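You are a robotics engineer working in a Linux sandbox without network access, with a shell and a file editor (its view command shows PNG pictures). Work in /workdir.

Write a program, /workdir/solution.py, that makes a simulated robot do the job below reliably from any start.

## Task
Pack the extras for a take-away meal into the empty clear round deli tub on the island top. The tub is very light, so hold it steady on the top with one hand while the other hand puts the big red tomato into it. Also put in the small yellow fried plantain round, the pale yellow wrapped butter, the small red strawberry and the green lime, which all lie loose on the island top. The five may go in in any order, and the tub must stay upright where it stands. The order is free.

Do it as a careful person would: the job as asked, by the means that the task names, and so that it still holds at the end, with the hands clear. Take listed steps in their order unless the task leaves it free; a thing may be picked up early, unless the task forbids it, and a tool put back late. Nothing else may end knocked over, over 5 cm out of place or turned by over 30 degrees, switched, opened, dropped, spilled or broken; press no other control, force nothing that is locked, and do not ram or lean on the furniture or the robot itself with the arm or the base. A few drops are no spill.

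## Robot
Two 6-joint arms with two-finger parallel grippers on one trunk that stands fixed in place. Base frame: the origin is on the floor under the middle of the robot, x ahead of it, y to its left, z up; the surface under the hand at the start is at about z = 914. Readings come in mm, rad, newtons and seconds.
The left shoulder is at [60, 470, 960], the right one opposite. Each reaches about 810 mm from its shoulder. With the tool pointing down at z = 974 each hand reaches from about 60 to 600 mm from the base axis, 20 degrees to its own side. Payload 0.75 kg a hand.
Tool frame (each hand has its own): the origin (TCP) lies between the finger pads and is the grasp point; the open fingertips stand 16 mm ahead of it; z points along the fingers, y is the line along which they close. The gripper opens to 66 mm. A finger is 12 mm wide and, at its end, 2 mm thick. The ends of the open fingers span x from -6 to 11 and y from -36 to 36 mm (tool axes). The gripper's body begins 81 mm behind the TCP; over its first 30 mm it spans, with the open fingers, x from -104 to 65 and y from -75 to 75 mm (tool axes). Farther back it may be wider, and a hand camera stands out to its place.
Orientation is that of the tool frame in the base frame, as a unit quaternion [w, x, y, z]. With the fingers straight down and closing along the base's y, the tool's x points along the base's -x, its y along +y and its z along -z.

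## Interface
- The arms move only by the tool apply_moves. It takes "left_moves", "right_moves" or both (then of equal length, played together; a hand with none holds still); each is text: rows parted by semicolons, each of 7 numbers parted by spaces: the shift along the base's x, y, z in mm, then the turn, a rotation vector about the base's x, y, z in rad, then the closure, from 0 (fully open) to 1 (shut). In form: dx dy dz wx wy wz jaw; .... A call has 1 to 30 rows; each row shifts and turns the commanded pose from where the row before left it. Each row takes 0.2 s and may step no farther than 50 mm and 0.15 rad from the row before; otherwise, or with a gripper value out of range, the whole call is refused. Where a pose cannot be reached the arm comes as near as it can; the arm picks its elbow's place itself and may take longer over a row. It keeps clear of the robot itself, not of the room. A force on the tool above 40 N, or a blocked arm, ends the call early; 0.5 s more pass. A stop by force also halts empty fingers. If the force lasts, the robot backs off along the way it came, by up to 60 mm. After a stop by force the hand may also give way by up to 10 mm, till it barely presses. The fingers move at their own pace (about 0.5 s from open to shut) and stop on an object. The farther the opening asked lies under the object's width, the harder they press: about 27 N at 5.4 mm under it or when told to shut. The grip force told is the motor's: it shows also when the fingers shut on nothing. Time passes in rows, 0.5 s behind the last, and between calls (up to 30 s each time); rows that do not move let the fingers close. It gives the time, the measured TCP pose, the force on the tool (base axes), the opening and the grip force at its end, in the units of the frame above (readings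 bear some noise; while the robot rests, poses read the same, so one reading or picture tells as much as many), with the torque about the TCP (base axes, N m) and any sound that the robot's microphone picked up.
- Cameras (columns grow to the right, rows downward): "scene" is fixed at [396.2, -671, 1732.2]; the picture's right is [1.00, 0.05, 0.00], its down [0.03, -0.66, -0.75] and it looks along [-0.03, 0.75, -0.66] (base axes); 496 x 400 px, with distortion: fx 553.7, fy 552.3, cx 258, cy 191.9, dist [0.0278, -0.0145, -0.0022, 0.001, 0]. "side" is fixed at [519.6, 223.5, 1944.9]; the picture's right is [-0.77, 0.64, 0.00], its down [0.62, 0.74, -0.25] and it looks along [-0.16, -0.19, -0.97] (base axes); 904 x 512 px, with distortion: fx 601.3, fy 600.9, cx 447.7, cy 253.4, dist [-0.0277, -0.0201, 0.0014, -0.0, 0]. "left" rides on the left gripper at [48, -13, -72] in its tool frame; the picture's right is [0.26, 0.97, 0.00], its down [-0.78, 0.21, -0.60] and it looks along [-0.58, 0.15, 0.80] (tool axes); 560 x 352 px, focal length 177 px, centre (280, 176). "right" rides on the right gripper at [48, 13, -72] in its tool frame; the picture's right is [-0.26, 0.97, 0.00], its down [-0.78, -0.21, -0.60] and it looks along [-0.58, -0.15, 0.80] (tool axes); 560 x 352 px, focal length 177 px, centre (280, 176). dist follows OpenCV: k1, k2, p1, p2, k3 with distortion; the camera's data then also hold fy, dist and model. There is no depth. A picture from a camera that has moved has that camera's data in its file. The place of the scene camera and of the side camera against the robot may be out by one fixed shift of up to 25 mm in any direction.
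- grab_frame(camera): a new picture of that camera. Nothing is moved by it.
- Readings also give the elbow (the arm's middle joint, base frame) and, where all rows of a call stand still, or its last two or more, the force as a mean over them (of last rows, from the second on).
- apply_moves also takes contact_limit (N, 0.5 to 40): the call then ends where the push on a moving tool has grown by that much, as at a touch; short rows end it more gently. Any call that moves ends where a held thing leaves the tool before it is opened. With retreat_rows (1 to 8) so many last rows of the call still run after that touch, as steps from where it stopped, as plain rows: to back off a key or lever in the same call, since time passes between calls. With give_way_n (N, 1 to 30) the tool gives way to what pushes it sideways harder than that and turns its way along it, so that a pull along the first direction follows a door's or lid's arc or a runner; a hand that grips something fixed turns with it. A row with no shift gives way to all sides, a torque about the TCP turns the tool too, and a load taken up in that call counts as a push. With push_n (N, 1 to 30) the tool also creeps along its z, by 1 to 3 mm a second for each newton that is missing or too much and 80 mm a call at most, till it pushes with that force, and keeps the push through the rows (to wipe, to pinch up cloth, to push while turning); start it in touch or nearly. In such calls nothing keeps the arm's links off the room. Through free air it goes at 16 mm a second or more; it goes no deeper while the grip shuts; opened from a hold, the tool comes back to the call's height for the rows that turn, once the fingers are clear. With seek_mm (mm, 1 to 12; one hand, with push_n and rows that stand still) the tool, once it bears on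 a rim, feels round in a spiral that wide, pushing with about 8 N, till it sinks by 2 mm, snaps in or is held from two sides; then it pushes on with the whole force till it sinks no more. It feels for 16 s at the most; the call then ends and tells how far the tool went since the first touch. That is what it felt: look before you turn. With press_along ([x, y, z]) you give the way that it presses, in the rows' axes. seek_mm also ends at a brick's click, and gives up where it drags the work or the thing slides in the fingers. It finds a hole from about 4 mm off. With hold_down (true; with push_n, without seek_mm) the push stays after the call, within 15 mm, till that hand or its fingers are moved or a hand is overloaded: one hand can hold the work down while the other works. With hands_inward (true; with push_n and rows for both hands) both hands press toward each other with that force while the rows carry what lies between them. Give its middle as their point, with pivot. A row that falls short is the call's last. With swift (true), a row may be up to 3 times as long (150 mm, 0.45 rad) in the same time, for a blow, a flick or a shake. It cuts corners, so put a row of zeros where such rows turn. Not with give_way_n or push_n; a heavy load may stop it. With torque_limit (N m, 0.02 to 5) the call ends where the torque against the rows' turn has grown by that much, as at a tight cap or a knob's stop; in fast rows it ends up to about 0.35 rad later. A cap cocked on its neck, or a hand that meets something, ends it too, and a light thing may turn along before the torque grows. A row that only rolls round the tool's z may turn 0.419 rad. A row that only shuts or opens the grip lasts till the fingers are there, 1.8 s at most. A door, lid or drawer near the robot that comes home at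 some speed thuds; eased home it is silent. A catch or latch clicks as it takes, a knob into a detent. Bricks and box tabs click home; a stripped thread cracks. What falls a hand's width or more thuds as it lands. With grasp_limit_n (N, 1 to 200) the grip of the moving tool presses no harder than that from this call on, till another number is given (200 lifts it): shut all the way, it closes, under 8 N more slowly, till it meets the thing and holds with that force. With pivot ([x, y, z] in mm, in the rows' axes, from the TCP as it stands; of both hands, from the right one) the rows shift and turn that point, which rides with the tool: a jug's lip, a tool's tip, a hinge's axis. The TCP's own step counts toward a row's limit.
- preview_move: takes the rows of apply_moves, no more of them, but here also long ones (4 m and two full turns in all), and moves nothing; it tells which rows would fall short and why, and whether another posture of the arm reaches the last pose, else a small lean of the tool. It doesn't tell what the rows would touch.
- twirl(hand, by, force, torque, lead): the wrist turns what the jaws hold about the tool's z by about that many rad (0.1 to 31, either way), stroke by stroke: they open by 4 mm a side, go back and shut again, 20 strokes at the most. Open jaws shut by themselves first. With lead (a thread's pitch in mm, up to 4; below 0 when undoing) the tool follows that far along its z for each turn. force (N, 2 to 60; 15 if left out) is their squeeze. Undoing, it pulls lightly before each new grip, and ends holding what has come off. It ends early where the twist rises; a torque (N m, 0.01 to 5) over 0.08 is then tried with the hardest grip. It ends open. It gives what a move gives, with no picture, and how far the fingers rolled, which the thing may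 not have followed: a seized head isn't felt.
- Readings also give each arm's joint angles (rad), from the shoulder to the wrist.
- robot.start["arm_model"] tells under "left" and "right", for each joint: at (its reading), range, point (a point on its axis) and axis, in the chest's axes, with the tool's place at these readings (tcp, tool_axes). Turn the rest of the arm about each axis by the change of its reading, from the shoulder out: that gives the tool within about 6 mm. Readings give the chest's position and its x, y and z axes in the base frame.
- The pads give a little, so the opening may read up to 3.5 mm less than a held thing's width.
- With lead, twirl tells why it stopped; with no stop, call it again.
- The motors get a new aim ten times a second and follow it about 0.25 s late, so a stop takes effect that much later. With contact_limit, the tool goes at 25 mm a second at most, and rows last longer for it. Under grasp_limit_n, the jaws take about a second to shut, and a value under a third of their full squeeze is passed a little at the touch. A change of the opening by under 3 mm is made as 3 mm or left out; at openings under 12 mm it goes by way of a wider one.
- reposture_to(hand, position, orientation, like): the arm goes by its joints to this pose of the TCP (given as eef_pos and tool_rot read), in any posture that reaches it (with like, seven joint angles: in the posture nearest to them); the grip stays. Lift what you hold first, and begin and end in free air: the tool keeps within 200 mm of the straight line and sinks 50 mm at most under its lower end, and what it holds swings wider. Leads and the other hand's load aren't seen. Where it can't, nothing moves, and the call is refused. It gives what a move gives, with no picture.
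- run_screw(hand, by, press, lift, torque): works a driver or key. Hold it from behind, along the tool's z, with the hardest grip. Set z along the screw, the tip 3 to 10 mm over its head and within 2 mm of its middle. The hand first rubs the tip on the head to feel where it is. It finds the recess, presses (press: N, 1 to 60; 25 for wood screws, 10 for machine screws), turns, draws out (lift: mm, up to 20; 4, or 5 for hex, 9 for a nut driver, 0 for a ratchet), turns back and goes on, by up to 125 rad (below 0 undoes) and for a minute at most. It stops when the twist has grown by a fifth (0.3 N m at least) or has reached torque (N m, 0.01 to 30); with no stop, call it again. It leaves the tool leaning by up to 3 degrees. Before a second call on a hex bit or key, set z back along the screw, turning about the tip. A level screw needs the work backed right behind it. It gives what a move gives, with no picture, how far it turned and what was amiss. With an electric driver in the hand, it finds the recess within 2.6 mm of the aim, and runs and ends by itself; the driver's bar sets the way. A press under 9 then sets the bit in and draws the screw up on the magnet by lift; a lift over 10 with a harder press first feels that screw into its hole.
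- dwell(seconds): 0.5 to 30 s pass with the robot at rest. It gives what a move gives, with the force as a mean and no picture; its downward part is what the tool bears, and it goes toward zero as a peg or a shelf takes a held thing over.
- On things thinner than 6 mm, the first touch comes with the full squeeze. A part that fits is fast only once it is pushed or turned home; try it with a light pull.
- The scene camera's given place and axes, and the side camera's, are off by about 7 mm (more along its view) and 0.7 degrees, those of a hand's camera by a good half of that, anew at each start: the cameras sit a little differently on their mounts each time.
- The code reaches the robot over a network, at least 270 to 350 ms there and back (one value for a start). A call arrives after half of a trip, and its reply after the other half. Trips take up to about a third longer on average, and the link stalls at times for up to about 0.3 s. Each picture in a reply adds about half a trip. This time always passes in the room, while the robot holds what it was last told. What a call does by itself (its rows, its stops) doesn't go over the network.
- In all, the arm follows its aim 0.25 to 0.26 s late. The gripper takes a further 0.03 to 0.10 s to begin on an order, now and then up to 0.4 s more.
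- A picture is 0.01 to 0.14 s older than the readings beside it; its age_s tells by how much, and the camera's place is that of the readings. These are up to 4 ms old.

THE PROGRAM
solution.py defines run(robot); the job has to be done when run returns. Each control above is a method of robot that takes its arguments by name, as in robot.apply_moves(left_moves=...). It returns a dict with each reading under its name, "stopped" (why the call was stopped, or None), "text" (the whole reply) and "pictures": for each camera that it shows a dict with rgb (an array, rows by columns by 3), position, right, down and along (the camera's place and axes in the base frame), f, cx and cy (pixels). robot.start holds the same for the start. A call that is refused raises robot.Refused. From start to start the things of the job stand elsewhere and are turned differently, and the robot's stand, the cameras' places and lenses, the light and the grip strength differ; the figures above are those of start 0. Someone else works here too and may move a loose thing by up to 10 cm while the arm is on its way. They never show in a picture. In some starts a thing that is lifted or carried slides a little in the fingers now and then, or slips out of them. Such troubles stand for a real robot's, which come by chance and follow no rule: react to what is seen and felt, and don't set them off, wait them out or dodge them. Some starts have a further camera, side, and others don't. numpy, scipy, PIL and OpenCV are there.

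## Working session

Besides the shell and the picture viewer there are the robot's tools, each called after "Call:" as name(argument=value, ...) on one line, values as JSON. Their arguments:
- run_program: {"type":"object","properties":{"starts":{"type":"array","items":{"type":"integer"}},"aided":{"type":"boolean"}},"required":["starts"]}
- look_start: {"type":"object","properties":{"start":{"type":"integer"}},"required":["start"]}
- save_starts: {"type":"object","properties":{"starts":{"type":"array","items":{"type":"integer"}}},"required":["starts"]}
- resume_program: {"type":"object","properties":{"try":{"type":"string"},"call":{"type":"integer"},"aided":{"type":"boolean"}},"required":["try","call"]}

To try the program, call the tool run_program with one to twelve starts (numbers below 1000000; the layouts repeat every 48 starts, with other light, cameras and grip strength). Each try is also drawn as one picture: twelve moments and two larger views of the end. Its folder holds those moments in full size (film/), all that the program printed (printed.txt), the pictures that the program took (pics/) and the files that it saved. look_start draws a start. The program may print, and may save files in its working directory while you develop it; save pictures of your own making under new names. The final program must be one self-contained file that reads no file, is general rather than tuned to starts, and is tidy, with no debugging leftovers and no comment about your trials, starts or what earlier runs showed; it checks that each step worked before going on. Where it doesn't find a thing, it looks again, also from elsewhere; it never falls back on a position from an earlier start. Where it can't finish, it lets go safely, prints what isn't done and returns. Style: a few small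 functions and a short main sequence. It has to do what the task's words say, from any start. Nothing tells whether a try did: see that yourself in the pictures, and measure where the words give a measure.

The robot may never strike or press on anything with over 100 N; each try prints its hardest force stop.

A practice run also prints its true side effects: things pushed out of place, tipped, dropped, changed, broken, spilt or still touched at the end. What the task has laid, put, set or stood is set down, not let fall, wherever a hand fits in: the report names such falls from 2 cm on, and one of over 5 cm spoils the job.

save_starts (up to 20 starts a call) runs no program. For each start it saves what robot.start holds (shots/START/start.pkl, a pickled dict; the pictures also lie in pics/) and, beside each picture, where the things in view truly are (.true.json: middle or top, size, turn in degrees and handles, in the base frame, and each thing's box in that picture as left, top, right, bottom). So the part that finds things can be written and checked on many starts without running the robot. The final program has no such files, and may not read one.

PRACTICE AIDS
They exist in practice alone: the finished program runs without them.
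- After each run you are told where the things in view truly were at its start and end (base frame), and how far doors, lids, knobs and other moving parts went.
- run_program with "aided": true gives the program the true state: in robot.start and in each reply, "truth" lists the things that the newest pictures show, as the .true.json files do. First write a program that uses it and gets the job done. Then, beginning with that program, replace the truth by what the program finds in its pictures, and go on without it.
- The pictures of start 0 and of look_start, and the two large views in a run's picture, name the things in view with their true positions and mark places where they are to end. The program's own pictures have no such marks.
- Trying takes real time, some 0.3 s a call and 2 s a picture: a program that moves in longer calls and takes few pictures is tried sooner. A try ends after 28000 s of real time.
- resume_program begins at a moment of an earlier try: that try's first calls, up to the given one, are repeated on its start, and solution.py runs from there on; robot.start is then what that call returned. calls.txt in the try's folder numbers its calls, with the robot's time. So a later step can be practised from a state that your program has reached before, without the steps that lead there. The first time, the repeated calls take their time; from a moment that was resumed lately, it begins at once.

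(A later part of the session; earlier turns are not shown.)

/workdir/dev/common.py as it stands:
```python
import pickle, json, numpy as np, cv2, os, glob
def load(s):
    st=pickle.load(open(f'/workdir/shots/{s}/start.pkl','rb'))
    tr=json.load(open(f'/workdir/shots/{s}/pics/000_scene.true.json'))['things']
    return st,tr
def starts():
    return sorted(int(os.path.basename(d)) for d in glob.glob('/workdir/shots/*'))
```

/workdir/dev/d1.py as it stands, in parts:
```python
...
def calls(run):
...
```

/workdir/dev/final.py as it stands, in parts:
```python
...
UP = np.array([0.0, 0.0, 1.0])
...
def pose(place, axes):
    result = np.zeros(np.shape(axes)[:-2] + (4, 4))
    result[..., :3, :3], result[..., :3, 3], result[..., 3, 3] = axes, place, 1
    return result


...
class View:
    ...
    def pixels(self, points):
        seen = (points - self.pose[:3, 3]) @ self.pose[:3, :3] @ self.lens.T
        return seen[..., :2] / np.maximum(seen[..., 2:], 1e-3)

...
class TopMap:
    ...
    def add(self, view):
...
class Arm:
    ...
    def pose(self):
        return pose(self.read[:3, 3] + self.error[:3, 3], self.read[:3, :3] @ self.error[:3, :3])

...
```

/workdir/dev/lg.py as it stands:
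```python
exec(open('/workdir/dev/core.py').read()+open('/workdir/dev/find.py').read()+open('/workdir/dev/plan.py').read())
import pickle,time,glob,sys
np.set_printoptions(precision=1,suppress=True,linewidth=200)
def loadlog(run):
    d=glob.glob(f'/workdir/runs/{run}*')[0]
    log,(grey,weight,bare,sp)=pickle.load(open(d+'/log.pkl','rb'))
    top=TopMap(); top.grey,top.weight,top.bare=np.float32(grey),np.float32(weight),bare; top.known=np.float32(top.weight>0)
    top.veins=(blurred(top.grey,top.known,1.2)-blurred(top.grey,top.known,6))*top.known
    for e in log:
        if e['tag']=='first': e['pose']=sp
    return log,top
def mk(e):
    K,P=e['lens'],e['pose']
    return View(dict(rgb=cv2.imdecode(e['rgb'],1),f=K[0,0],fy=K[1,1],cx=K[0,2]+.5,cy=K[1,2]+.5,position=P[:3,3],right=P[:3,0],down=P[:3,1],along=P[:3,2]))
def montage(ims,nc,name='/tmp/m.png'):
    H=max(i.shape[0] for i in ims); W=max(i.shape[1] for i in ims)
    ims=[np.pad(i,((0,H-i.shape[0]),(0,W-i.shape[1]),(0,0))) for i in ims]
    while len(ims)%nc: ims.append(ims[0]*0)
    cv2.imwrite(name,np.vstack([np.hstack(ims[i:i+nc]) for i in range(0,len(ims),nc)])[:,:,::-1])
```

```bash
cd /workdir/dev; cat > d4.py <<'EOF'
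exec(open('d1.py').read().split("if __name__")[0])
for run in ('013_start3','013_start20','013_start15'):
    C=calls(run)
    for c in C[-3:]:
        a=c['arm']
        print(run,c['i'],c['side'],'read',c['read'][:3,3],'cmd',c['cmd'][:3,3],'span %.0f'%c['span'],'F',c['F'],c['stopped'] and c['stopped'][:20])
    print(c['rows'][:9]*[1,1,1,57,57,57,1]); print(c['text'][-300:])
    print([ (int(x['span']),int(np.linalg.norm(x['F']))) for x in C if x['side']==c['side'] and np.linalg.norm(x['F'])>17])
EOF
python3 d4.py; grep -E "lowered|jaw|hold|tub \[" ../runs/013_start8/printed.txt ../runs/013_start15/printed.txt | cut -d: -f2- | cut -c1-250
```

```text
013_start3 20 right read [ 565.6 -123.1  931.5] cmd [ 570.6 -118.8  951.1] span 593 F [-1.7 -0.7  0. ] None
013_start3 21 right read [ 567.3 -120.7  966.5] cmd [ 570.2 -118.6  965.4] span 603 F [-18.2 -15.1  -3.8] None
013_start3 22 right read [ 563.2 -119.   980.7] cmd [ 438.2   27.8 1010.9] span 600 F [-26.5 -21.5  -9. ] stopped in row 3 (ri
[[ -1.3  -1.1  45.2   2.7  -4.1   0.7   1. ]
 [-21.5  21.2  -1.1  -0.8   1.6   5.1   1. ]
 [-18.4  20.7  -0.   -0.5   0.6   5.1   1. ]
 [-17.1  22.1   0.6   0.1  -0.2   5.2   1. ]
 [-18.2  21.1   0.2  -0.   -0.2   5.2   1. ]
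 [-18.5  20.8   0.2   0.1  -0.4   5.2   1. ]
 [-18.5  20.8   0.2   0.4  -0.7   5.2   1. ]
 [-18.5  20.7   0.3   0.6  -1.    5.2   1. ]]
1]
chest position: [-0.1, -0.1, 960.0]
chest axes: [[1.0, 0.0, 0.0], [0.0, 1.0, 0.0], [0.0, 0.0, 1.0]]
stops so far: 1, the hardest at 40 N
stopped in row 3 (right hand): the force on the tool passed its limit at 40 N (the readings are from after the stop); the commanded pose is now the measured one
[(521, 23), (529, 21), (598, 35), (593, 27), (603, 23), (600, 35)]
013_start20 16 right read [ 700.5 -201.1  988.6] cmd [ 704.2 -196.6  993.4] span 600 F [-30.2 -13.4  -7.4] None
013_start20 19 right read [ 695.8 -200.6  941.8] cmd [ 698.6 -198.7  967.5] span 592 F [25.3 10.7  2.8] None
013_start20 20 right read [ 695.8 -201.1  945.4] cmd [ 700.4 -200.6  970.4] span 590 F [-29.9 -13.5  -5.1] stopped in row 2 (ri
[[ 0.9 -1.   6.9  0.6 -1.4 -0.   0. ]
 [ 0.9 -1.  -4.   0.3 -0.5 -0.   0. ]]
142]
chest position: [0.1, 0.1, 959.9]
chest axes: [[1.0, 0.0, 0.0], [0.0, 1.0, 0.0], [0.0, 0.0, 1.0]]
stops so far: 1, the hardest at 40 N
stopped in row 2 (right hand): the force on the tool passed its limit at 40 N (the readings are from after the stop); the commanded pose is now the measured one
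[(518, 22), (546, 20), (600, 33), (591, 27), (589, 33)]
013_start15 126 left read [ 441.6 -179.7  940.8] cmd [ 444.2 -184.4  943.3] span 584 F [-8.7 18.7  1.9] None
013_start15 127 left read [ 443.4 -181.6  974.2] cmd [ 444.3 -185.  1016.5] span 592 F [-3.3  6.5 -9. ] None
013_start15 128 left read [ 444.3 -166.1 1060.8] cmd [ 435.8   77.9 1079.9] span 593 F [-18.1  31.2  -7.8] stopped in row 7 (le
[[  0.2   0.6  31.   -2.8  -1.7  -0.3   1. ]
 [ -0.1   1.7  28.8  -2.5  -1.6  -0.2   1. ]
 [ -0.    1.8  28.8  -3.   -1.9  -0.2   1. ]
 [  1.2  11.8 -11.    1.8   6.6   2.7   1. ]
 [ -0.4  10.   -5.1   0.9   5.3   2.7   1. ]
 [ -0.2   9.8  -0.4   0.2   4.7   3.    1. ]
 [ -0.4   9.6  -0.4   0.    4.6   3.2   1. ]
 [ -0.4   9.6  -0.4  -0.1   4.4   3.3   1. ]
 [ -0.4   9.5   0.2  -0.2   4.1   3.5   1. ]]
618]
chest position: [-0.1, 0.0, 959.9]
chest axes: [[1.0, 0.0, 0.0], [0.0, 1.0, 0.0], [0.0, 0.0, 1.0]]
stops so far: 1, the hardest at 40 N
stopped in row 7 (left hand): the force on the tool passed its limit at 40 N (the readings are from after the stop); the commanded pose is now the measured one
[(520, 21), (518, 20), (584, 28), (583, 31), (591, 36), (562, 31), (584, 34), (584, 33), (570, 32), (597, 35), (584, 37), (574, 35), (573, 34), (586, 33), (590, 33), (583, 24), (583, 23), (590, 24), (584, 34), (570, 33), (559, 30), (558, 29), (573, 31), (592, 34), (569, 33), (597, 32), (586, 31), (605, 19), (588, 36), (578, 33), (592, 35), (596, 18), (585, 37), (592, 36), (584, 20), (593, 36)]
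[ 14  24s] tub [516.  35.] err [-2. -3.] tilt 0 | stra e[-1. -2. -1.] | toma e[-0. -5. -0.] | butt e[-3. -1. -7.] | plan e[-2. -3. -0.] | lime e[ 0. -1.  1.]
[ 20  41s]    lowered right [ 121.  -272.8   22.4] ang [19. -0. -0.] err [ 0.7 -0.3 -3.1] [-0.  -0.1 -0.2] F [31.4, 13.3, 3.1]
[ 21  45s]    jaw right 0.0 -> 24.3 5.2
[ 26  53s]    lowered right [-168.5    5.7   25.6] ang [19.  0. -0.] err [-0.2 -1.2 -1.8] [-0.2  0.3  0.3] F [12.0, 26.1, 5.2] load [-168.     4.5   12.6] true [-166.    5.   14.]
[ 27  55s]    jaw right 30.3 -> 30.0 0.0
[ 36  70s]    lowered left [-165.5    4.2   21. ] ang [-0. -0.  0.] err [0.5 1.3 0.3] [ 0.1  0.2 -0. ] F [3.8, -4.5, 7.1]
[ 37  74s]    jaw left 0.0 -> 25.1 6.3
[ 43  84s]    lowered left [ 21.1 -17.6  48.4] ang [ 24. -19. -39.] err [-0.1 -0.6 -4. ] [ 0.3  0.1 -0.2] F [25.3, -25.5, 3.8] load [ 22.7 -19.6  38.2] true [ 23. -20.  42.]
[ 44  86s]    jaw left 30.7 -> 30.8 0.1
[ 50  91s] tub [516.  35.] err [-2. -3.] tilt 0 | stra IN[ 24. -17.  17.]true[ 22. -15.  19.] | toma e[-0. -5. -0.] | butt e[-3. -1. -7.] | plan e[-2. -3. -0.] | lime e[ 0. -1.  1.]
[ 55 102s]    lowered left [-89.8 146.9  37.5] ang [-0. -0.  0.] err [-0.1  0.5 -1.6] [-0.2  0.4  0.2] F [3.0, -1.9, 6.5]
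[ 56 104s]    jaw left 0.0 -> 56.6 3.3
   hold [np.float64(72.3), np.float64(90.6)]
[ 59 111s]    jaw right 30.0 -> 30.0 0.1
[ 64 120s]    lowered right [-49.7 -21.1  80.8] ang [-16.  61. -66.] err [-0.7 -1.4  1.2] [ 0.2 -0.1 -0.1] F [23.1, 13.8, 0.1]
[ 65 122s]    jaw right 0.0 -> 3.0 4.6
[ 69 131s]    lowered left [ 7.1  0.4 74. ] ang [  6. -32.  89.] err [-0.3 -0.7  2.9] [-0.4  0.1 -0.3] F [27.9, -21.3, 5.6] load [ 7.7 -6.6 69.5] true [ 13. -15.  69.]
[ 70 132s]    jaw left 62.6 -> 62.3 0.1
[ 75 142s]    jaw right 20.0 -> 19.8 0.0
[ 76 143s]    jaw right 25.8 -> 25.5 0.0
[ 82 152s] tub [504.  37.] err [-3. -4.] tilt 0 | stra IN[ 24. -17.  17.]true[ 18. -22.  19.] | toma IN[-10.   8.  38.]true[-14.   6.  34.] | butt e[-3. -1. -7.] | plan e[-2. -3. -0.] | lime e[ 0. -1.  1.]
[ 87 163s]    lowered right [ -30.1 -210.5   34.7] ang [-0. -0. 55.] err [1.2 0.2 0.3] [ 0.2 -0.2  0. ] F [14.5, 11.1, 2.9]
[ 88 165s]    jaw right 0.0 -> 46.7 4.1
[ 94 175s]    lowered right [20.7 -3.6 86. ] ang [36. 24. 62.] err [-0.3 -0.2  8.7] [ 0.3 -0.8 -0.1] F [18.5, 23.5, 7.4] load [25.9 -1.6 86. ] true [16. -4. 86.]
[ 95 176s]    jaw right 50.1 -> 50.2 0.6
[101 183s] tub [510.  36.] err [-3. -4.] tilt 0 | stra IN[ 24. -17.  17.]true[ 18. -23.  19.] | toma IN[-6.  5. 54.]true[-14.   7.  34.] | butt IN[21.  0. 79.]true[16. -5. 84.] | plan e[-2. -3. -0.] | lime e[ 0. -1.  1.]
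[106 194s]    lowered right [-109.7  -94.2   23.7] ang [ 0.  0. -0.] err [ 0.2 -0.4  0.3] [-0.1  0.1  0. ] F [16.4, 20.3, 2.3]
[107 197s]    jaw right 0.0 -> 35.3 3.0
[113 208s]    lowered right [-16.4 -32.5  87.8] ang [16. 26. 60.] err [-0.3 -0.7  9.8] [ 0.5 -0.6 -0.2] F [21.3, 21.4, 8.7] load [-15.1 -30.7  90.9] true [-23. -29.  88.]
[114 209s]    jaw right 40.6 -> 40.7 0.0
[120 216s] tub [515.  31.] err [-2. -3.] tilt 0 | stra IN[ 24. -17.  17.]true[ 21. -17.  19.] | toma IN[-6.  6. 57.]true[-15.   4.  34.] | butt IN[11. -1. 76.]true[15.  4. 81.] | plan IN[-22. -28.  90.]true[-22. -28.  88.] | lime e[ 0. -1.  1.]
[125 227s]    lowered right [-120.9 -345.1   27.9] ang [-0. -0.  0.] err [ 0.2 -0.1 -0.9] [ 0.1 -0.  -0.1] F [1.7, 0.1, 6.0]
[126 230s]    jaw right 0.0 -> 41.4 3.5
[132 242s]    lowered right [-32.6  10.2 109.4] ang [36. 21. 96.] err [-1.7 -0.6  6.5] [ 0.4 -0.4  0.3] F [15.0, 23.0, 6.6] load [-31.3   9.9 112. ] true [-29.  16. 112.]
[133 243s]    jaw right 47.4 -> 47.5 0.1
[139 251s] tub [516.  31.] err [-2. -4.] tilt 0 | stra IN[ 24. -17.  17.]true[ 21. -18.  19.] | toma IN[-3. 13. 66.]true[-13.   1.  34.] | butt IN[16.  0. 76.]true[16. -5. 79.] | plan IN[-22. -30.  92.]true[-20. -30.  90.] | lime IN[-25.  25.  92.]tr
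[ 14  22s] tub [463. 120.] err [-2. -2.] tilt 0 | stra e[-1. -1. -2.] | toma e[-2. -4.  1.] | butt e[-1. -1. -7.] | plan e[-1. -4.  1.] | lime e[ 1. -3.  1.]
[ 19  36s]    lowered right [   4.8 -373.2   21.1] ang [ -1.   0. -26.] err [-0.7 -0.2  0.4] [-0.1  0.1  0.3] F [17.1, 9.0, 1.3]
[ 20  40s]    jaw right 0.0 -> 24.8 4.0
[ 25  48s]    lowered right [ -25.4 -178.2   23.1] ang [-1.  0. -3.] err [ 0.4  1.1 -2.1] [ 0.1 -0.1  0.2] F [22.4, 25.0, 6.7] load [ -27.2 -176.9   12.4] true [ -27. -177.   14.]
[ 26  49s]    jaw right 30.8 -> 30.6 0.2
[ 35  66s]    lowered left [ -27.7 -175.2   22.5] ang [ 19. -15. -39.] err [0.3 0.1 0.3] [ 0.3 -0.1  0.2] F [14.7, -24.0, 4.0]
[ 36  70s]    jaw left 0.0 -> 24.5 4.8
[ 42  81s]    lowered left [11.   5.1 34.6] ang [ 8.  4. 14.] err [0.6 0.8 1.6] [-0.1 -0.3  0. ] F [10.1, -10.3, 5.2] load [11.3  6.1 28.7] true [15.  8. 29.]
[ 43  82s]    jaw left 30.5 -> 30.2 0.0
[ 49  89s] tub [466. 122.] err [-1. -3.] tilt 0 | stra IN[ 5.  7. 33.]true[12.  5. 17.] | toma e[-2. -4.  1.] | butt e[-1. -1. -7.] | plan e[-1. -4.  1.] | lime e[ 1. -3.  1.]
[ 54 100s]    lowered left [-151.1  -63.4   38. ] ang [-0. -0.  0.] err [-0.3  0.1  1.9] [-0.1 -0.1  0.3] F [1.9, -3.5, 7.2]
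[ 55 101s]    jaw left 0.0 -> 56.2 3.0
   hold [np.float64(69.8), np.float64(88.6)]
[ 58 110s]    jaw right 30.0 -> 31.7 0.0
[ 63 120s]    lowered right [  6.1 -53.7  81.2] ang [59. 15.  6.] err [-0.5  2.7 -3.2] [ 0.1 -0.2  0.4] F [12.3, 27.7, 0.4]
[ 64 122s]    jaw right 0.0 -> 6.8 10.9
[ 68 131s]    lowered left [ 6.1 24.1 81.3] ang [ -9. -10.  69.] err [-1.6 -2.7  1.9] [-0.2 -0.2 -0.3] F [27.0, -21.4, 7.2] load [ 2.4 18.7 71.6] true [ 7. 19. 71.]
[ 69 132s]    jaw left 62.2 -> 61.9 0.1
[ 74 142s]    jaw right 20.0 -> 19.8 0.0
[ 75 143s]    jaw right 25.8 -> 25.9 0.0
[ 81 151s] tub [466. 120.] err [-1. -1.] tilt 0 | stra IN[ 5.  7. 33.]true[ 27. -12.  17.] | toma IN[-3.  1. 36.]true[-2.  7. 33.] | butt e[-1. -1. -7.] | plan e[-1. -4.  1.] | lime e[ 1. -3.  1.]
[ 87 167s]    lowered left [-117.4 -296.5   33.7] ang [ 21. -38. -61.] err [-1.1  0.5 -5.4] [0.4 0.2 0.1] F [9.7, -22.5, 4.3]
[ 88 169s]    jaw left 0.0 -> 47.5 4.4
[ 94 180s]    lowered left [ -0.1 -24.1  86.4] ang [ -0. -17.   2.] err [-0.2  0.9  2.1] [-0.2 -0.4  0.1] F [22.3, -19.1, 7.3] load [  3.3 -24.9  82.5] true [ 10. -19.  84.]
[ 95 181s]    jaw left 53.2 -> 53.3 0.8
[101 188s] tub [468. 112.] err [-1. -3.] tilt 0 | stra IN[ 5.  7. 33.]true[ 27. -11.  17.] | toma IN[-6. 13. 41.]true[-6. 16. 33.] | butt IN[  5. -19.  81.]true[ 10. -19.  83.] | plan e[-1. -4.  1.] | lime e[ 1. -3.  1.]
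[106 199s]    lowered left [-125.4 -134.8   24.1] ang [ 5. -0. -0.] err [ 0.7 -0.8  4.3] [ 0.1  0.1 -0.1] F [5.7, -8.6, 6.6]
[107 202s]    jaw left 0.0 -> 35.3 3.8
[113 215s]    lowered left [20.9 22.7 81.4] ang [   2.   -3. -130.] err [ 0.1  1.5 16.6] [-1.6 -1.6 -0.1] F [22.1, -16.6, 18.2] load [22.1 24.5 91.5] true [24. 26. 90.]
[114 216s]    jaw left 41.6 -> 41.4 0.1
[120 225s] tub [467. 111.] err [-1. -3.] tilt 0 | stra IN[ 5.  7. 33.]true[ 26. -12.  17.] | toma IN[-7. 11. 57.]true[-4. 17. 31.] | butt IN[ -3. -11.  73.]true[  4. -12.  70.] | plan IN[21. 25. 89.]true[23. 26. 90.] | lime e[ 1. -3.  1.]
[125 237s]    lowered left [ -14.9 -288.7   25.3] ang [ 33. -50. -56.] err [-1.1  0.5 -0.5] [0.1 0.  0.3] F [4.6, -6.6, 6.5]
[126 240s]    jaw left 0.0 -> 42.8 5.4
```

```bash
cd /workdir/dev; which gcc g++ cc clang tcc; python3 -c "import numba" ; cat > q5.py <<'EOF'
from common import *
import collections
rows=collections.defaultdict(set)
for s in range(60):
    st,tr=load(s)
    for t in tr:
        if any(k in t['name'] for k in ('deli','tomato','plantain','butter','strawb','lime')): rows[t['name']].add((tuple(t['size']),t['centre'][2],t.get('tilt')))
for k,v in rows.items(): print(k,v)
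EOF
python3 q5.py; cat > d5.py <<'EOF'
import pickle,sys,numpy as np
for run in sys.argv[1:]:
    start,C=pickle.load(open(f'/workdir/runs/{run}/calls.pkl','rb'))
    last={}
    print(run)
    for i,(name,k,rep,T) in enumerate(C):
        tub=np.array(T['deli tub']['centre'])
        for n,t in T.items():
            c=np.array(t['centre'])-([0,0,0] if n=='deli tub' else [tub[0],tub[1],914])
            if n!='deli tub' and (np.hypot(*c[:2])>50): continue
            key=(tuple(t['centre']),t['yaw'],t['tilt'])
            if n not in last or np.abs(np.subtract(key[0],last[n][0])).max()>1 or abs(key[1]-last[n][1])>3 or abs(key[2]-last[n][2])>3:
                print('  %3d %-10s'%(i+1,n),c,'yaw',t['yaw'],'tilt',t['tilt'],t['foot_top_z']); last[n]=key
EOF
python3 d5.py 013_start8 013_start15
```

```text
empty deli tub {((112.0, 112.0, 78.0), 953.0, 0)}
tomato {((60.0, 58.0, 51.0), 938.0, 7)}
fried plantain round {((38.0, 38.0, 28.0), 928.0, 0)}
wrapped butter {((75.0, 50.0, 62.0), 945.0, 0)}
hulled strawberry {((27.0, 27.0, 27.0), 927.0, 0)}
lime {((45.0, 53.0, 45.0), 933.0, 40)}
013_start8
    1 deli tub   [518.  38. 953.] yaw 122.0 tilt 0 [914.0, 992.0]
   39 strawberry [ 16. -19. 107.] yaw -141.0 tilt 32 [1003.0, 1040.0]
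   42 strawberry [ 22. -20.  65.] yaw -137.0 tilt 31 [959.0, 998.0]
   43 strawberry [ 23. -20.  42.] yaw -137.0 tilt 31 [937.0, 976.0]
   44 strawberry [ 22. -15.  19.] yaw -136.0 tilt 48 [912.0, 953.0]
   65 deli tub   [510.  39. 954.] yaw 127.0 tilt 1 [913.0, 995.0]
   65 strawberry [ 19. -18.  19.] yaw -134.0 tilt 47 [911.0, 956.0]
   66 deli tub   [508.  43. 955.] yaw 131.0 tilt 2 [913.0, 997.0]
   66 tomato     [ 15. -15. 114.] yaw -136.0 tilt 38 [982.0, 1073.0]
   66 strawberry [ 20. -18.  20.] yaw -131.0 tilt 45 [911.0, 956.0]
   68 tomato     [ 13. -13.  79.] yaw -136.0 tilt 39 [947.0, 1040.0]
   69 tomato     [ 13. -15.  69.] yaw -138.0 tilt 40 [937.0, 1030.0]
   70 deli tub   [509.  41. 955.] yaw 130.0 tilt 3 [912.0, 998.0]
   70 tomato     [-12.   2.  37.] yaw -124.0 tilt 59 [911.0, 991.0]
   70 strawberry [ 18. -22.  20.] yaw -125.0 tilt 45 [911.0, 957.0]
   74 tomato     [-13.   3.  38.] yaw -124.0 tilt 60 [912.0, 992.0]
   74 strawberry [ 17. -22.  21.] yaw -125.0 tilt 44 [912.0, 958.0]
   75 deli tub   [507.  41. 953.] yaw 131.0 tilt 0 [914.0, 992.0]
   75 tomato     [-14.   6.  34.] yaw -124.0 tilt 68 [909.0, 988.0]
   75 strawberry [ 18. -22.  19.] yaw -123.0 tilt 48 [910.0, 956.0]
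   90 butter     [ 20.   4. 118.] yaw 67.0 tilt 34 [983.0, 1082.0]
   93 deli tub   [510.  40. 953.] yaw 127.0 tilt 0 [914.0, 992.0]
   93 tomato     [-13.   6.  34.] yaw -128.0 tilt 68 [909.0, 988.0]
   93 butter     [18. -3. 94.] yaw 64.0 tilt 37 [956.0, 1059.0]
   93 strawberry [ 17. -23.  19.] yaw -127.0 tilt 48 [910.0, 956.0]
   94 deli tub   [512.  40. 953.] yaw 129.0 tilt 0 [914.0, 992.0]
   94 butter     [16. -4. 86.] yaw 71.0 tilt 48 [946.0, 1055.0]
   94 strawberry [ 18. -23.  19.] yaw -125.0 tilt 48 [910.0, 956.0]
   95 butter     [15. -1. 83.] yaw 85.0 tilt 57 [945.0, 1049.0]
   96 tomato     [-14.   7.  34.] yaw -127.0 tilt 72 [909.0, 987.0]
   96 butter     [16. -5. 84.] yaw 94.0 tilt 59 [944.0, 1052.0]
  109 plantain   [-17. -34. 116.] yaw -7.0 tilt 28 [1005.0, 1055.0]
  112 deli tub   [520.  40. 953.] yaw 136.0 tilt 0 [914.0, 992.0]
  112 tomato     [-15.   6.  34.] yaw -119.0 tilt 72 [909.0, 987.0]
  112 plantain   [-23. -33.  94.] yaw -12.0 tilt 48 [979.0, 1036.0]
  112 butter     [15.  1. 81.] yaw 113.0 tilt 75 [944.0, 1046.0]
  112 strawberry [ 19. -16.  19.] yaw -117.0 tilt 48 [910.0, 955.0]
  113 deli tub   [518.  35. 953.] yaw 143.0 tilt 0 [914.0, 993.0]
  113 tomato     [-15.   4.  34.] yaw -112.0 tilt 72 [909.0, 987.0]
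  113 plantain   [-23. -29.  88.] yaw -12.0 tilt 50 [973.0, 1031.0]
  113 butter     [15.  3. 81.] yaw 119.0 tilt 74 [944.0, 1046.0]
  113 strawberry [ 21. -18.  19.] yaw -114.0 tilt 48 [910.0, 956.0]
  128 lime       [-34.  14. 136.] yaw 62.0 tilt 51 [1014.0, 1087.0]
  131 lime       [-27.  13. 126.] yaw 70.0 tilt 46 [1005.0, 1074.0]
  132 tomato     [-13.   2.  34.] yaw -112.0 tilt 67 [909.0, 986.0]
  132 plantain   [-22. -29.  89.] yaw -19.0 tilt 51 [973.0, 1032.0]
  132 butter     [15.  1. 80.] yaw 127.0 tilt 77 [945.0, 1043.0]
  132 lime       [-29.  16. 112.] yaw 63.0 tilt 25 [996.0, 1057.0]
  133 plantain   [-20. -30.  90.] yaw -33.0 tilt 68 [974.0, 1034.0]
  133 butter     [16. -5. 79.] yaw 138.0 tilt 82 [946.0, 1041.0]
  133 lime       [-23.  25.  92.] yaw 48.0 tilt 54 [965.0, 1046.0]
013_start15
    1 deli tub   [465. 122. 953.] yaw -33.0 tilt 0 [914.0, 992.0]
   38 strawberry [  6.   4. 107.] yaw -116.0 tilt 19 [1003.0, 1040.0]
   41 strawberry [13. 10. 48.] yaw -118.0 tilt 16 [944.0, 980.0]
   42 strawberry [15.  8. 29.] yaw -119.0 tilt 15 [925.0, 961.0]
   43 deli tub   [467. 125. 953.] yaw -30.0 tilt 0 [914.0, 992.0]
   43 strawberry [12.  5. 17.] yaw -117.0 tilt 0 [918.0, 945.0]
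   64 deli tub   [463. 124. 954.] yaw -25.0 tilt 1 [914.0, 995.0]
   64 strawberry [12.  4. 19.] yaw -112.0 tilt 1 [919.0, 946.0]
   65 deli tub   [463. 124. 956.] yaw -25.0 tilt 1 [915.0, 996.0]
   65 tomato     [  4.  24. 116.] yaw 72.0 tilt 15 [995.0, 1065.0]
   67 tomato     [ 7. 20. 83.] yaw 68.0 tilt 11 [965.0, 1030.0]
   67 strawberry [12.  5. 21.] yaw -112.0 tilt 1 [921.0, 949.0]
   68 tomato     [ 7. 19. 71.] yaw 67.0 tilt 26 [945.0, 1024.0]
   69 deli tub   [464. 122. 955.] yaw -25.0 tilt 1 [914.0, 996.0]
   69 tomato     [-12.  14.  35.] yaw 47.0 tilt 69 [909.0, 989.0]
   69 strawberry [21.  2. 19.] yaw -151.0 tilt 1 [920.0, 947.0]
   73 tomato     [-12.  14.  37.] yaw 47.0 tilt 69 [911.0, 990.0]
   73 strawberry [21.  2. 21.] yaw -151.0 tilt 1 [921.0, 949.0]
   74 deli tub   [467. 121. 953.] yaw -25.0 tilt 0 [914.0, 992.0]
   74 tomato     [-2.  7. 33.] yaw 51.0 tilt 44 [905.0, 989.0]
   74 strawberry [ 27. -12.  17.] yaw -155.0 tilt 1 [918.0, 945.0]
   90 butter     [  4. -25. 131.] yaw -11.0 tilt 47 [991.0, 1098.0]
   93 deli tub   [469. 120. 953.] yaw -24.0 tilt 0 [914.0, 992.0]
   93 tomato     [-3.  6. 33.] yaw 52.0 tilt 44 [905.0, 989.0]
   93 butter     [ 11. -21.  97.] yaw -8.0 tilt 46 [957.0, 1064.0]
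   93 strawberry [ 27. -12.  17.] yaw -155.0 tilt 1 [918.0, 945.0]
   94 tomato     [-6. 16. 33.] yaw 58.0 tilt 36 [908.0, 985.0]
   94 butter     [ 10. -19.  84.] yaw -9.0 tilt 46 [945.0, 1051.0]
   95 deli tub   [470. 118. 953.] yaw -23.0 tilt 0 [914.0, 992.0]
   95 butter     [  6. -16.  79.] yaw -10.0 tilt 48 [939.0, 1047.0]
   95 strawberry [ 27. -12.  17.] yaw -154.0 tilt 0 [918.0, 945.0]
   96 deli tub   [469. 115. 953.] yaw -22.0 tilt 0 [914.0, 992.0]
   96 tomato     [-6. 16. 33.] yaw 60.0 tilt 36 [908.0, 985.0]
   96 butter     [ 10. -19.  83.] yaw -6.0 tilt 46 [944.0, 1051.0]
   96 strawberry [ 27. -11.  17.] yaw -153.0 tilt 0 [918.0, 945.0]
  109 plantain   [ 19.  22. 134.] yaw 131.0 tilt 6 [1032.0, 1065.0]
  112 tomato     [-4. 17. 30.] yaw 48.0 tilt 14 [910.0, 979.0]
  112 plantain   [26. 25. 92.] yaw 133.0 tilt 39 [980.0, 1032.0]
  112 butter     [  5. -12.  70.] yaw -20.0 tilt 69 [931.0, 1036.0]
  112 strawberry [ 26. -12.  17.] yaw -156.0 tilt 0 [918.0, 945.0]
  113 plantain   [24. 26. 90.] yaw 132.0 tilt 37 [978.0, 1030.0]
  113 butter     [  4. -12.  68.] yaw -21.0 tilt 69 [930.0, 1034.0]
  114 plantain   [21. 27. 89.] yaw 142.0 tilt 53 [974.0, 1032.0]
  114 butter     [  3. -12.  70.] yaw -19.0 tilt 67 [931.0, 1036.0]
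  115 plantain   [23. 26. 90.] yaw 140.0 tilt 52 [978.0, 1030.0]which: no gcc in (/usr/local/sbin:/usr/local/bin:/usr/sbin:/usr/bin:/sbin:/bin)
which: no g++ in (/usr/local/sbin:/usr/local/bin:/usr/sbin:/usr/bin:/sbin:/bin)
which: no cc in (/usr/local/sbin:/usr/local/bin:/usr/sbin:/usr/bin:/sbin:/bin)
which: no clang in (/usr/local/sbin:/usr/local/bin:/usr/sbin:/usr/bin:/sbin:/bin)
which: no tcc in (/usr/local/sbin:/usr/local/bin:/usr/sbin:/usr/bin:/sbin:/bin)
Traceback (most recent call last):
  File "<string>", line 1, in <module>
    import numba
ModuleNotFoundError: No module named 'numba'
```

```bash
cd /workdir/dev; cat > s1.py <<'EOF'
exec(open('lg.py').read())
ims=[]
for run in ('012','013_start8','013_start15','013_start3','013_start20'):
    log,top=loadlog(run)
    for e in log:
        if e['tag'] in('first','scene'): continue
        t=e['truth'].get('butter')
        if t is None or abs(t['centre'][2]-945)>1: continue
        v=mk(e); c=np.array(t['centre']); d=np.linalg.norm(c-v.pose[:3,3]); px=v.pixels(c)
        if d<260 and 30<px[0]<530 and 20<px[1]<170 and (c-v.pose[:3,3])@v.pose[:3,2]>0:
            # rectified view toward the butter
            z=(c-v.pose[:3,3])/d; x=np.cross(z,UP); x/=np.linalg.norm(x); y=np.cross(z,x)
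            K=np.array([[d*2.2,0,110],[0,d*2.2,110],[0,0,1]])
            H=v.lens@v.pose[:3,:3].T@np.c_[x,y,z]@np.linalg.inv(K)
            im=cv2.warpPerspective(v.rgb,H,(220,220),flags=cv2.INTER_CUBIC|cv2.WARP_INVERSE_MAP)
            az=(np.degrees(np.arctan2(z[1],z[0]))-t['yaw'])%360; el=np.degrees(np.arcsin(-z[2]))
            cv2.putText(im,'az%d el%d'%(az,el),(3,15),0,.5,(0,0,255),1); ims.append((el,im))
ims.sort(key=lambda a:a[0]); print(len(ims))
montage([i for e,i in ims],6)
EOF
python3 s1.py
```

```text
6
```

View /tmp/m.png

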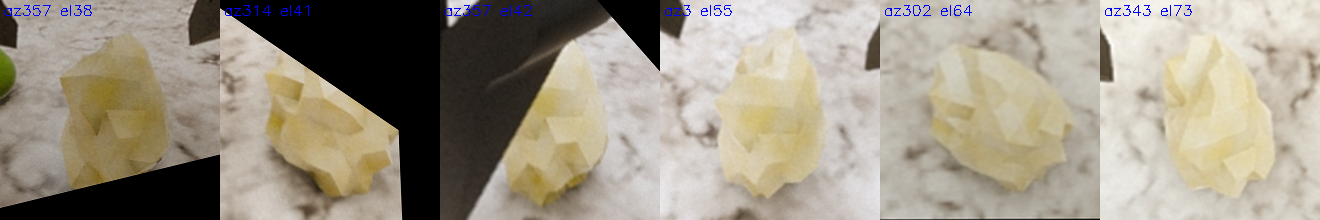

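```bash
cd /workdir/dev; cat > pk.py <<'EOF'
import numpy as np, sys, time
from scipy.spatial.transform import Rotation as Rt
np.set_printoptions(precision=0,suppress=True,linewidth=200)
def fib(n):
    z=np.linspace(-1,1,n+2)[1:-1]; a=2.39996*np.arange(n); r=np.sqrt(1-z*z); return np.c_[r*np.cos(a),r*np.sin(a),z]
U=fib(200)
def sq(h,p): return U/(np.abs(U)**p).sum(1)[:,None]**(1/p)*h
def tomato():
    r=np.hypot(U[:,0],U[:,1]); P=U/((r**2.5+np.abs(U[:,2])**2.5)**(1/2.5))[:,None]*[29.3,28.5,24.5]
    P[:,:2]*=(1+0.08*np.minimum(P[:,2]-6,0)/24)[:,None]; return P
def butter():
    P=sq(np.array([37,24.5,31]),2.15); P[:,:2]*=(1-0.10*np.maximum(P[:,2]+8,0)/31)[:,None]; return P
a=np.arange(8)*np.pi/4; b=np.arange(12)*np.pi/6
SH=dict(T=tomato(),B=butter(),L=U*[21.5,24.5,20.5],P=np.array([[19*np.cos(t),19*np.sin(t),z] for t in a for z in (-14,14)]),
  S=np.array([[r*np.cos(t),r*np.sin(t),z] for t in b for r,z in((10,-13),(13,-6),(12,3),(7,10),(2,13))]))
MASS=dict(T=90,B=50,L=45,P=25,S=10)
D=np.float32(fib(1500))
def rad(z): return 41+(np.minimum(z,78)-5)*11/73
WALL=np.array([[np.cos(t),np.sin(t),0] for t in np.arange(24)*np.pi/12])
RING=np.r_[[np.r_[52*w[:2],78] for w in np.array([[np.cos(t),np.sin(t),0] for t in np.arange(72)*np.pi/36])]]
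def relax(names,C,R,iters=500,g=0.02,free=None,lock=(),weights=None,noise=0.0,rng=None):
    C=[c.copy() for c in C]; R=[r.copy() for r in R]; n=len(names); V=np.zeros((n,6))
    for it in range(iters):
        P=[SH[k]@r.T for k,r in zip(names,R)]
        S=[np.float32(p)@D.T for p in P]; hi=[s.max(0)+D@c for s,c in zip(S,C)]; lo=[s.min(0)+D@c for s,c in zip(S,C)]
        F=np.zeros((n,6)); pen=0
        for i in range(n):
            F[i,2]-=g*(weights(names[i],C[i][2]) if weights else MASS[names[i]]/40)
            W=P[i]+C[i]; r=np.hypot(W[:,0],W[:,1])+1e-9
            d=np.where(W[:,2]<80,r-rad(W[:,2]),np.minimum(r-52-(W[:,2]-80)*1.0,9)); m=d>0
            if m.any():
                nn=np.c_[-W[m,:2]/r[m,None],np.where(W[m,2]<80,.15,1.)]; f=nn*(d[m]*d[m].max()/d[m].sum())[:,None]
                F[i,:3]+=f.sum(0); F[i,3:]+=np.cross(P[i][m],f).sum(0); pen=max(pen,d.max())
            d=5-W[:,2]; m=d>0
            if m.any():
                f=np.outer(d[m]*d[m].max()/d[m].sum(),[0,0,1]); F[i,:3]+=f.sum(0); F[i,3:]+=np.cross(P[i][m],f).sum(0)
            for j in range(i):
                o=hi[j]-lo[i]; k=o.argmin()
                if o[k]>0:
                    f=D[k]*o[k]; pi=P[i][S[i][:,k].argmin()]; pj=P[j][S[j][:,k].argmax()]; pen=max(pen,o[k])
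                    F[i,:3]+=f; F[i,3:]+=np.cross(pi,f); F[j,:3]-=f; F[j,3:]-=np.cross(pj,f)
        V=0.85*V+0.15*F*[1,1,1,1/400,1/400,1/400]
        if noise: V+=noise*(1-it/iters)*rng.normal(size=V.shape)*[1,1,1,.05,.05,.05]
        for i in range(n):
            C[i]=C[i]+V[i,:3]
            if names[i] not in lock: R[i]=Rt.from_rotvec(V[i,3:]).as_matrix()@R[i]
    return C,R,pen
def show(names,C,R): return ' '.join('%s%s/%d,%d'%(k,c,np.degrees(np.arccos(abs(r[2,2]))),np.degrees(np.arcsin(abs(r[2,0])))) for k,c,r in sorted(zip(names,C,R),key=lambda e:e[1][2]))
if __name__=='__main__':
    rng=np.random.default_rng(int(sys.argv[1])); t0=time.time(); out=[]
    while time.time()-t0<float(sys.argv[2]):
        names=list('TBLPS'); C=[np.r_[rng.uniform(-20,20,2),rng.uniform(20,75)] for k in names]
        R=[Rt.random(random_state=rng).as_matrix() if rng.random()<.5 else Rt.from_rotvec([0,0,rng.uniform(0,7)]).as_matrix() for k in names]
        C,R,pen=relax(names,C,R,700,0.25,weights=lambda k,z:np.clip(np.exp((z-65)/15),0.2,2),noise=0.05,rng=rng)
        out.append((max(c[2] for c in C),pen,show(names,C,R)))
    out.sort()
    print(len(out),np.percentile([o[0] for o in out],[10,25,50,75,90]))
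    for o in out[:22]: print('%.0f %.1f %s'%o)
EOF
export OMP_NUM_THREADS=1; python3 pk.py 0 200 > /tmp/o1 & python3 pk.py 1 200 > /tmp/o2; wait; cat /tmp/o1 /tmp/o2
```

```text
206 [67. 70. 72. 76. 84.]
60 0.5 P[ -4. -22.  19.]/0,0 L[-1. 23. 25.]/26,26 S[ 5. 34. 55.]/82,32 B[25. -3. 59.]/16,16 T[-24.  -4.  60.]/85,13
63 0.4 S[28.  8. 19.]/7,7 P[-0. 22. 20.]/3,2 L[ -2. -21.  25.]/14,14 T[25. -3. 62.]/87,64 B[-23.   9.  63.]/15,15
63 0.4 S[-24.  17.  18.]/0,0 P[  3. -22.  19.]/0,0 L[14. 18. 26.]/45,45 B[-23.  10.  61.]/27,21 T[ 19. -16.  63.]/89,27
63 0.3 P[21.  4. 22.]/89,22 L[-23.  -1.  25.]/19,19 S[32. -1. 51.]/58,57 T[  2. -24.  60.]/81,80 B[ 5. 24. 63.]/85,78
64 0.2 S[28.  6. 18.]/0,0 P[  8. -18.  22.]/89,67 L[-20.  11.  26.]/32,26 B[17. 17. 61.]/11,9 T[-16. -20.  64.]/79,37
64 0.4 S[ 18. -23.  17.]/35,33 P[19. 12. 19.]/0,0 T[-19.  -8.  33.]/84,0 L[-5. 28. 62.]/66,58 B[ 22. -12.  64.]/29,23
64 0.3 S[ 4. 30. 17.]/64,50 P[-22.   4.  19.]/0,0 L[23.  2. 26.]/26,23 T[ -4. -24.  57.]/84,35 B[-2. 24. 64.]/23,22
64 0.5 S[21. 20. 18.]/0,0 P[ 22. -10.  23.]/13,12 L[-11.  19.  26.]/37,18 B[-17. -18.  57.]/54,54 T[22. 12. 64.]/83,5
65 0.2 S[15. 25. 18.]/0,0 L[  3. -23.  25.]/23,23 P[-18.  14.  25.]/26,9 T[20. 13. 56.]/74,24 B[-24.  -8.  65.]/14,8
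65 0.5 S[26. 14. 19.]/71,9 P[-5. 23. 23.]/89,22 T[ -3. -19.  32.]/57,39 L[-25.  14.  62.]/77,1 B[24. 10. 65.]/45,44
65 0.4 P[-6. 22. 19.]/0,0 L[-16. -17.  25.]/37,37 S[ 4. 34. 46.]/4,3 B[24. -3. 54.]/57,57 T[-23.  11.  65.]/88,63
65 0.4 P[22.  2. 19.]/0,0 S[-5. 28. 19.]/68,65 L[-19. -13.  26.]/67,67 T[-7. 23. 59.]/89,17 B[ 14. -20.  65.]/21,21
65 0.8 L[20. -2. 25.]/19,18 S[14. 30. 34.]/72,52 P[30.  7. 60.]/12,12 B[ -2. -26.  65.]/55,54 T[-13.  22.  65.]/85,79
66 0.3 P[-7. 19. 22.]/89,23 L[22. -8. 26.]/44,40 S[-24.  24.  51.]/24,6 B[-18. -16.  56.]/73,73 T[14. 21. 66.]/79,63
66 0.5 P[ -6. -21.  23.]/87,63 T[-8. 18. 32.]/87,4 S[24. 24. 54.]/81,71 B[ 20. -15.  65.]/59,59 L[-27.  -9.  66.]/49,30
66 1.5 S[ 23. -17.  18.]/0,0 P[15. 15. 23.]/89,22 L[ -9. -20.  26.]/24,0 B[-20.  18.  62.]/61,60 T[ 19. -13.  66.]/4,1
66 0.5 P[-23.   5.  22.]/89,22 B[19.  1. 33.]/43,1 S[ 16. -33.  61.]/41,39 T[-20. -15.  66.]/82,33 L[-3. 28. 66.]/42,25
66 0.2 P[-21.   1.  22.]/89,67 L[  8. -21.  25.]/22,22 B[13. 19. 54.]/32,32 S[ 21. -25.  55.]/49,43 T[-17. -17.  66.]/81,11
67 0.4 P[-19. -13.  20.]/2,2 T[19.  8. 32.]/79,12 S[-33.   8.  45.]/10,6 L[-14.  25.  66.]/66,3 B[ -8. -23.  67.]/32,29
67 1.1 S[29.  3. 18.]/0,0 P[ 2. 25. 22.]/10,3 T[ -4. -18.  33.]/49,49 L[-22.  19.  60.]/80,17 B[25.  6. 67.]/30,26
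67 0.4 P[ 15. -21.  23.]/85,67 S[29. 10. 30.]/16,8 B[-16.  11.  33.]/43,6 T[  4. -21.  67.]/20,15 L[15. 25. 67.]/67,48
68 0.5 S[25. 16. 20.]/18,14 P[ 18. -14.  23.]/89,22 B[-17.  10.  34.]/39,6 T[20.  7. 66.]/47,24 L[-15. -25.  68.]/43,33
211 [67. 70. 73. 77. 87.]
62 0.1 S[30.  0. 16.]/56,35 L[-10. -20.  25.]/15,14 P[ 6. 22. 26.]/72,61 B[24. -5. 61.]/17,14 T[-22.  10.  62.]/83,7
62 0.3 S[-22. -18.  17.]/39,39 L[ 14. -15.  25.]/7,2 P[-15.  16.  28.]/52,38 B[13. 21. 60.]/27,25 T[-17. -18.  62.]/78,21
63 0.4 P[  9. -21.  20.]/1,1 L[-22.   7.  25.]/45,45 B[15. 19. 53.]/45,45 S[-35.  11.  57.]/21,20 T[-11. -22.  63.]/86,8
63 0.2 P[ -2. -13.  22.]/89,67 L[10. 20. 25.]/20,15 S[-14. -29.  51.]/87,84 T[-22.   9.  61.]/88,12 B[24. -8. 63.]/20,18
63 0.3 S[ -3. -29.  18.]/0,0 L[21.  6. 27.]/82,58 P[-22.  -4.  28.]/46,30 B[  4. -25.  61.]/7,3 T[-11.  23.  63.]/81,40
63 0.2 S[ 22. -18.  19.]/5,4 P[18. 16. 22.]/89,66 L[-12. -19.  26.]/18,0 B[-19.  15.  62.]/28,27 T[ 21. -12.  63.]/86,5
64 0.5 P[-24.  -4.  22.]/10,4 L[ 14. -18.  25.]/1,1 S[ 33. -15.  52.]/85,13 B[ 6. 23. 52.]/45,44 T[-16. -19.  64.]/88,85
64 0.7 S[-24. -16.  16.]/54,30 P[  7. -22.  20.]/2,1 B[-4. 20. 35.]/29,12 T[-11. -23.  64.]/84,0 L[29.  2. 64.]/75,47
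65 0.5 S[27.  0. 18.]/0,0 P[-15. -16.  19.]/0,0 L[ 1. 22. 25.]/4,3 T[23. -8. 58.]/83,47 B[-24.   1.  65.]/7,5
65 0.4 P[13. 19. 20.]/2,0 S[ 28. -13.  21.]/40,21 T[-16. -12.  33.]/88,31 L[ 21. -19.  63.]/33,9 B[ 3. 25. 65.]/7,4
65 0.3 S[ -6. -31.  19.]/72,28 P[ 19. -14.  23.]/12,10 L[-7. 19. 25.]/18,11 T[-18. -16.  57.]/84,69 B[21. 13. 65.]/23,12
65 0.5 S[-30.  -1.  21.]/41,9 P[ 10. -21.  23.]/89,13 T[ 3. 20. 32.]/75,33 L[ 28. -11.  65.]/73,70 B[-20. -16.  65.]/28,28
65 0.5 P[13. 19. 20.]/2,2 S[ 29. -10.  21.]/21,18 B[-12. -17.  35.]/25,0 L[-16.  24.  60.]/84,53 T[25.  2. 65.]/81,44
66 0.2 S[-12.  26.  18.]/3,2 P[20. 14. 22.]/89,22 L[ -1. -20.  25.]/9,1 T[-21.  12.  58.]/84,9 B[24. -7. 66.]/18,4
66 0.4 S[28.  9. 18.]/0,0 P[-15. -16.  19.]/0,0 L[-2. 23. 26.]/40,25 B[ 22. -11.  58.]/14,2 T[-23.   5.  66.]/79,14
66 0.4 P[20.  9. 19.]/0,0 L[-20.   9.  25.]/18,12 S[-36.  -2.  51.]/46,23 T[  3. -24.  55.]/81,37 B[12. 23. 66.]/43,43
66 0.5 S[ 20. -22.  19.]/66,7 P[-11. -21.  20.]/4,4 B[ 7. 19. 35.]/27,1 L[-29.  -2.  61.]/89,13 T[ 13. -22.  66.]/84,74
66 0.4 T[-0. 16. 29.]/0,0 S[ 26. -19.  29.]/43,29 P[-17.  25.  64.]/14,9 L[28.  6. 65.]/14,14 B[-12. -20.  66.]/17,10
66 0.3 P[22. -4. 19.]/0,0 S[-21.  23.  21.]/25,25 L[-19. -11.  25.]/10,1 B[ 1. 24. 59.]/9,0 T[  7. -24.  66.]/88,77
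66 0.5 P[ -7. -21.  22.]/89,67 L[12. 19. 26.]/24,18 S[ 28. -13.  29.]/31,8 B[-21.  15.  63.]/58,58 T[ 14. -21.  66.]/88,59
66 0.4 S[30.  5. 19.]/72,54 P[-19. -10.  19.]/0,0 L[ 3. 24. 29.]/68,8 T[ 18. -14.  56.]/69,40 B[-25.   7.  66.]/11,4
67 0.3 L[-22.  -6.  25.]/1,0 P[ 19. -10.  27.]/59,18 S[-30.  11.  54.]/64,63 B[11. 21. 54.]/62,62 T[ -4. -25.  67.]/77,62
```

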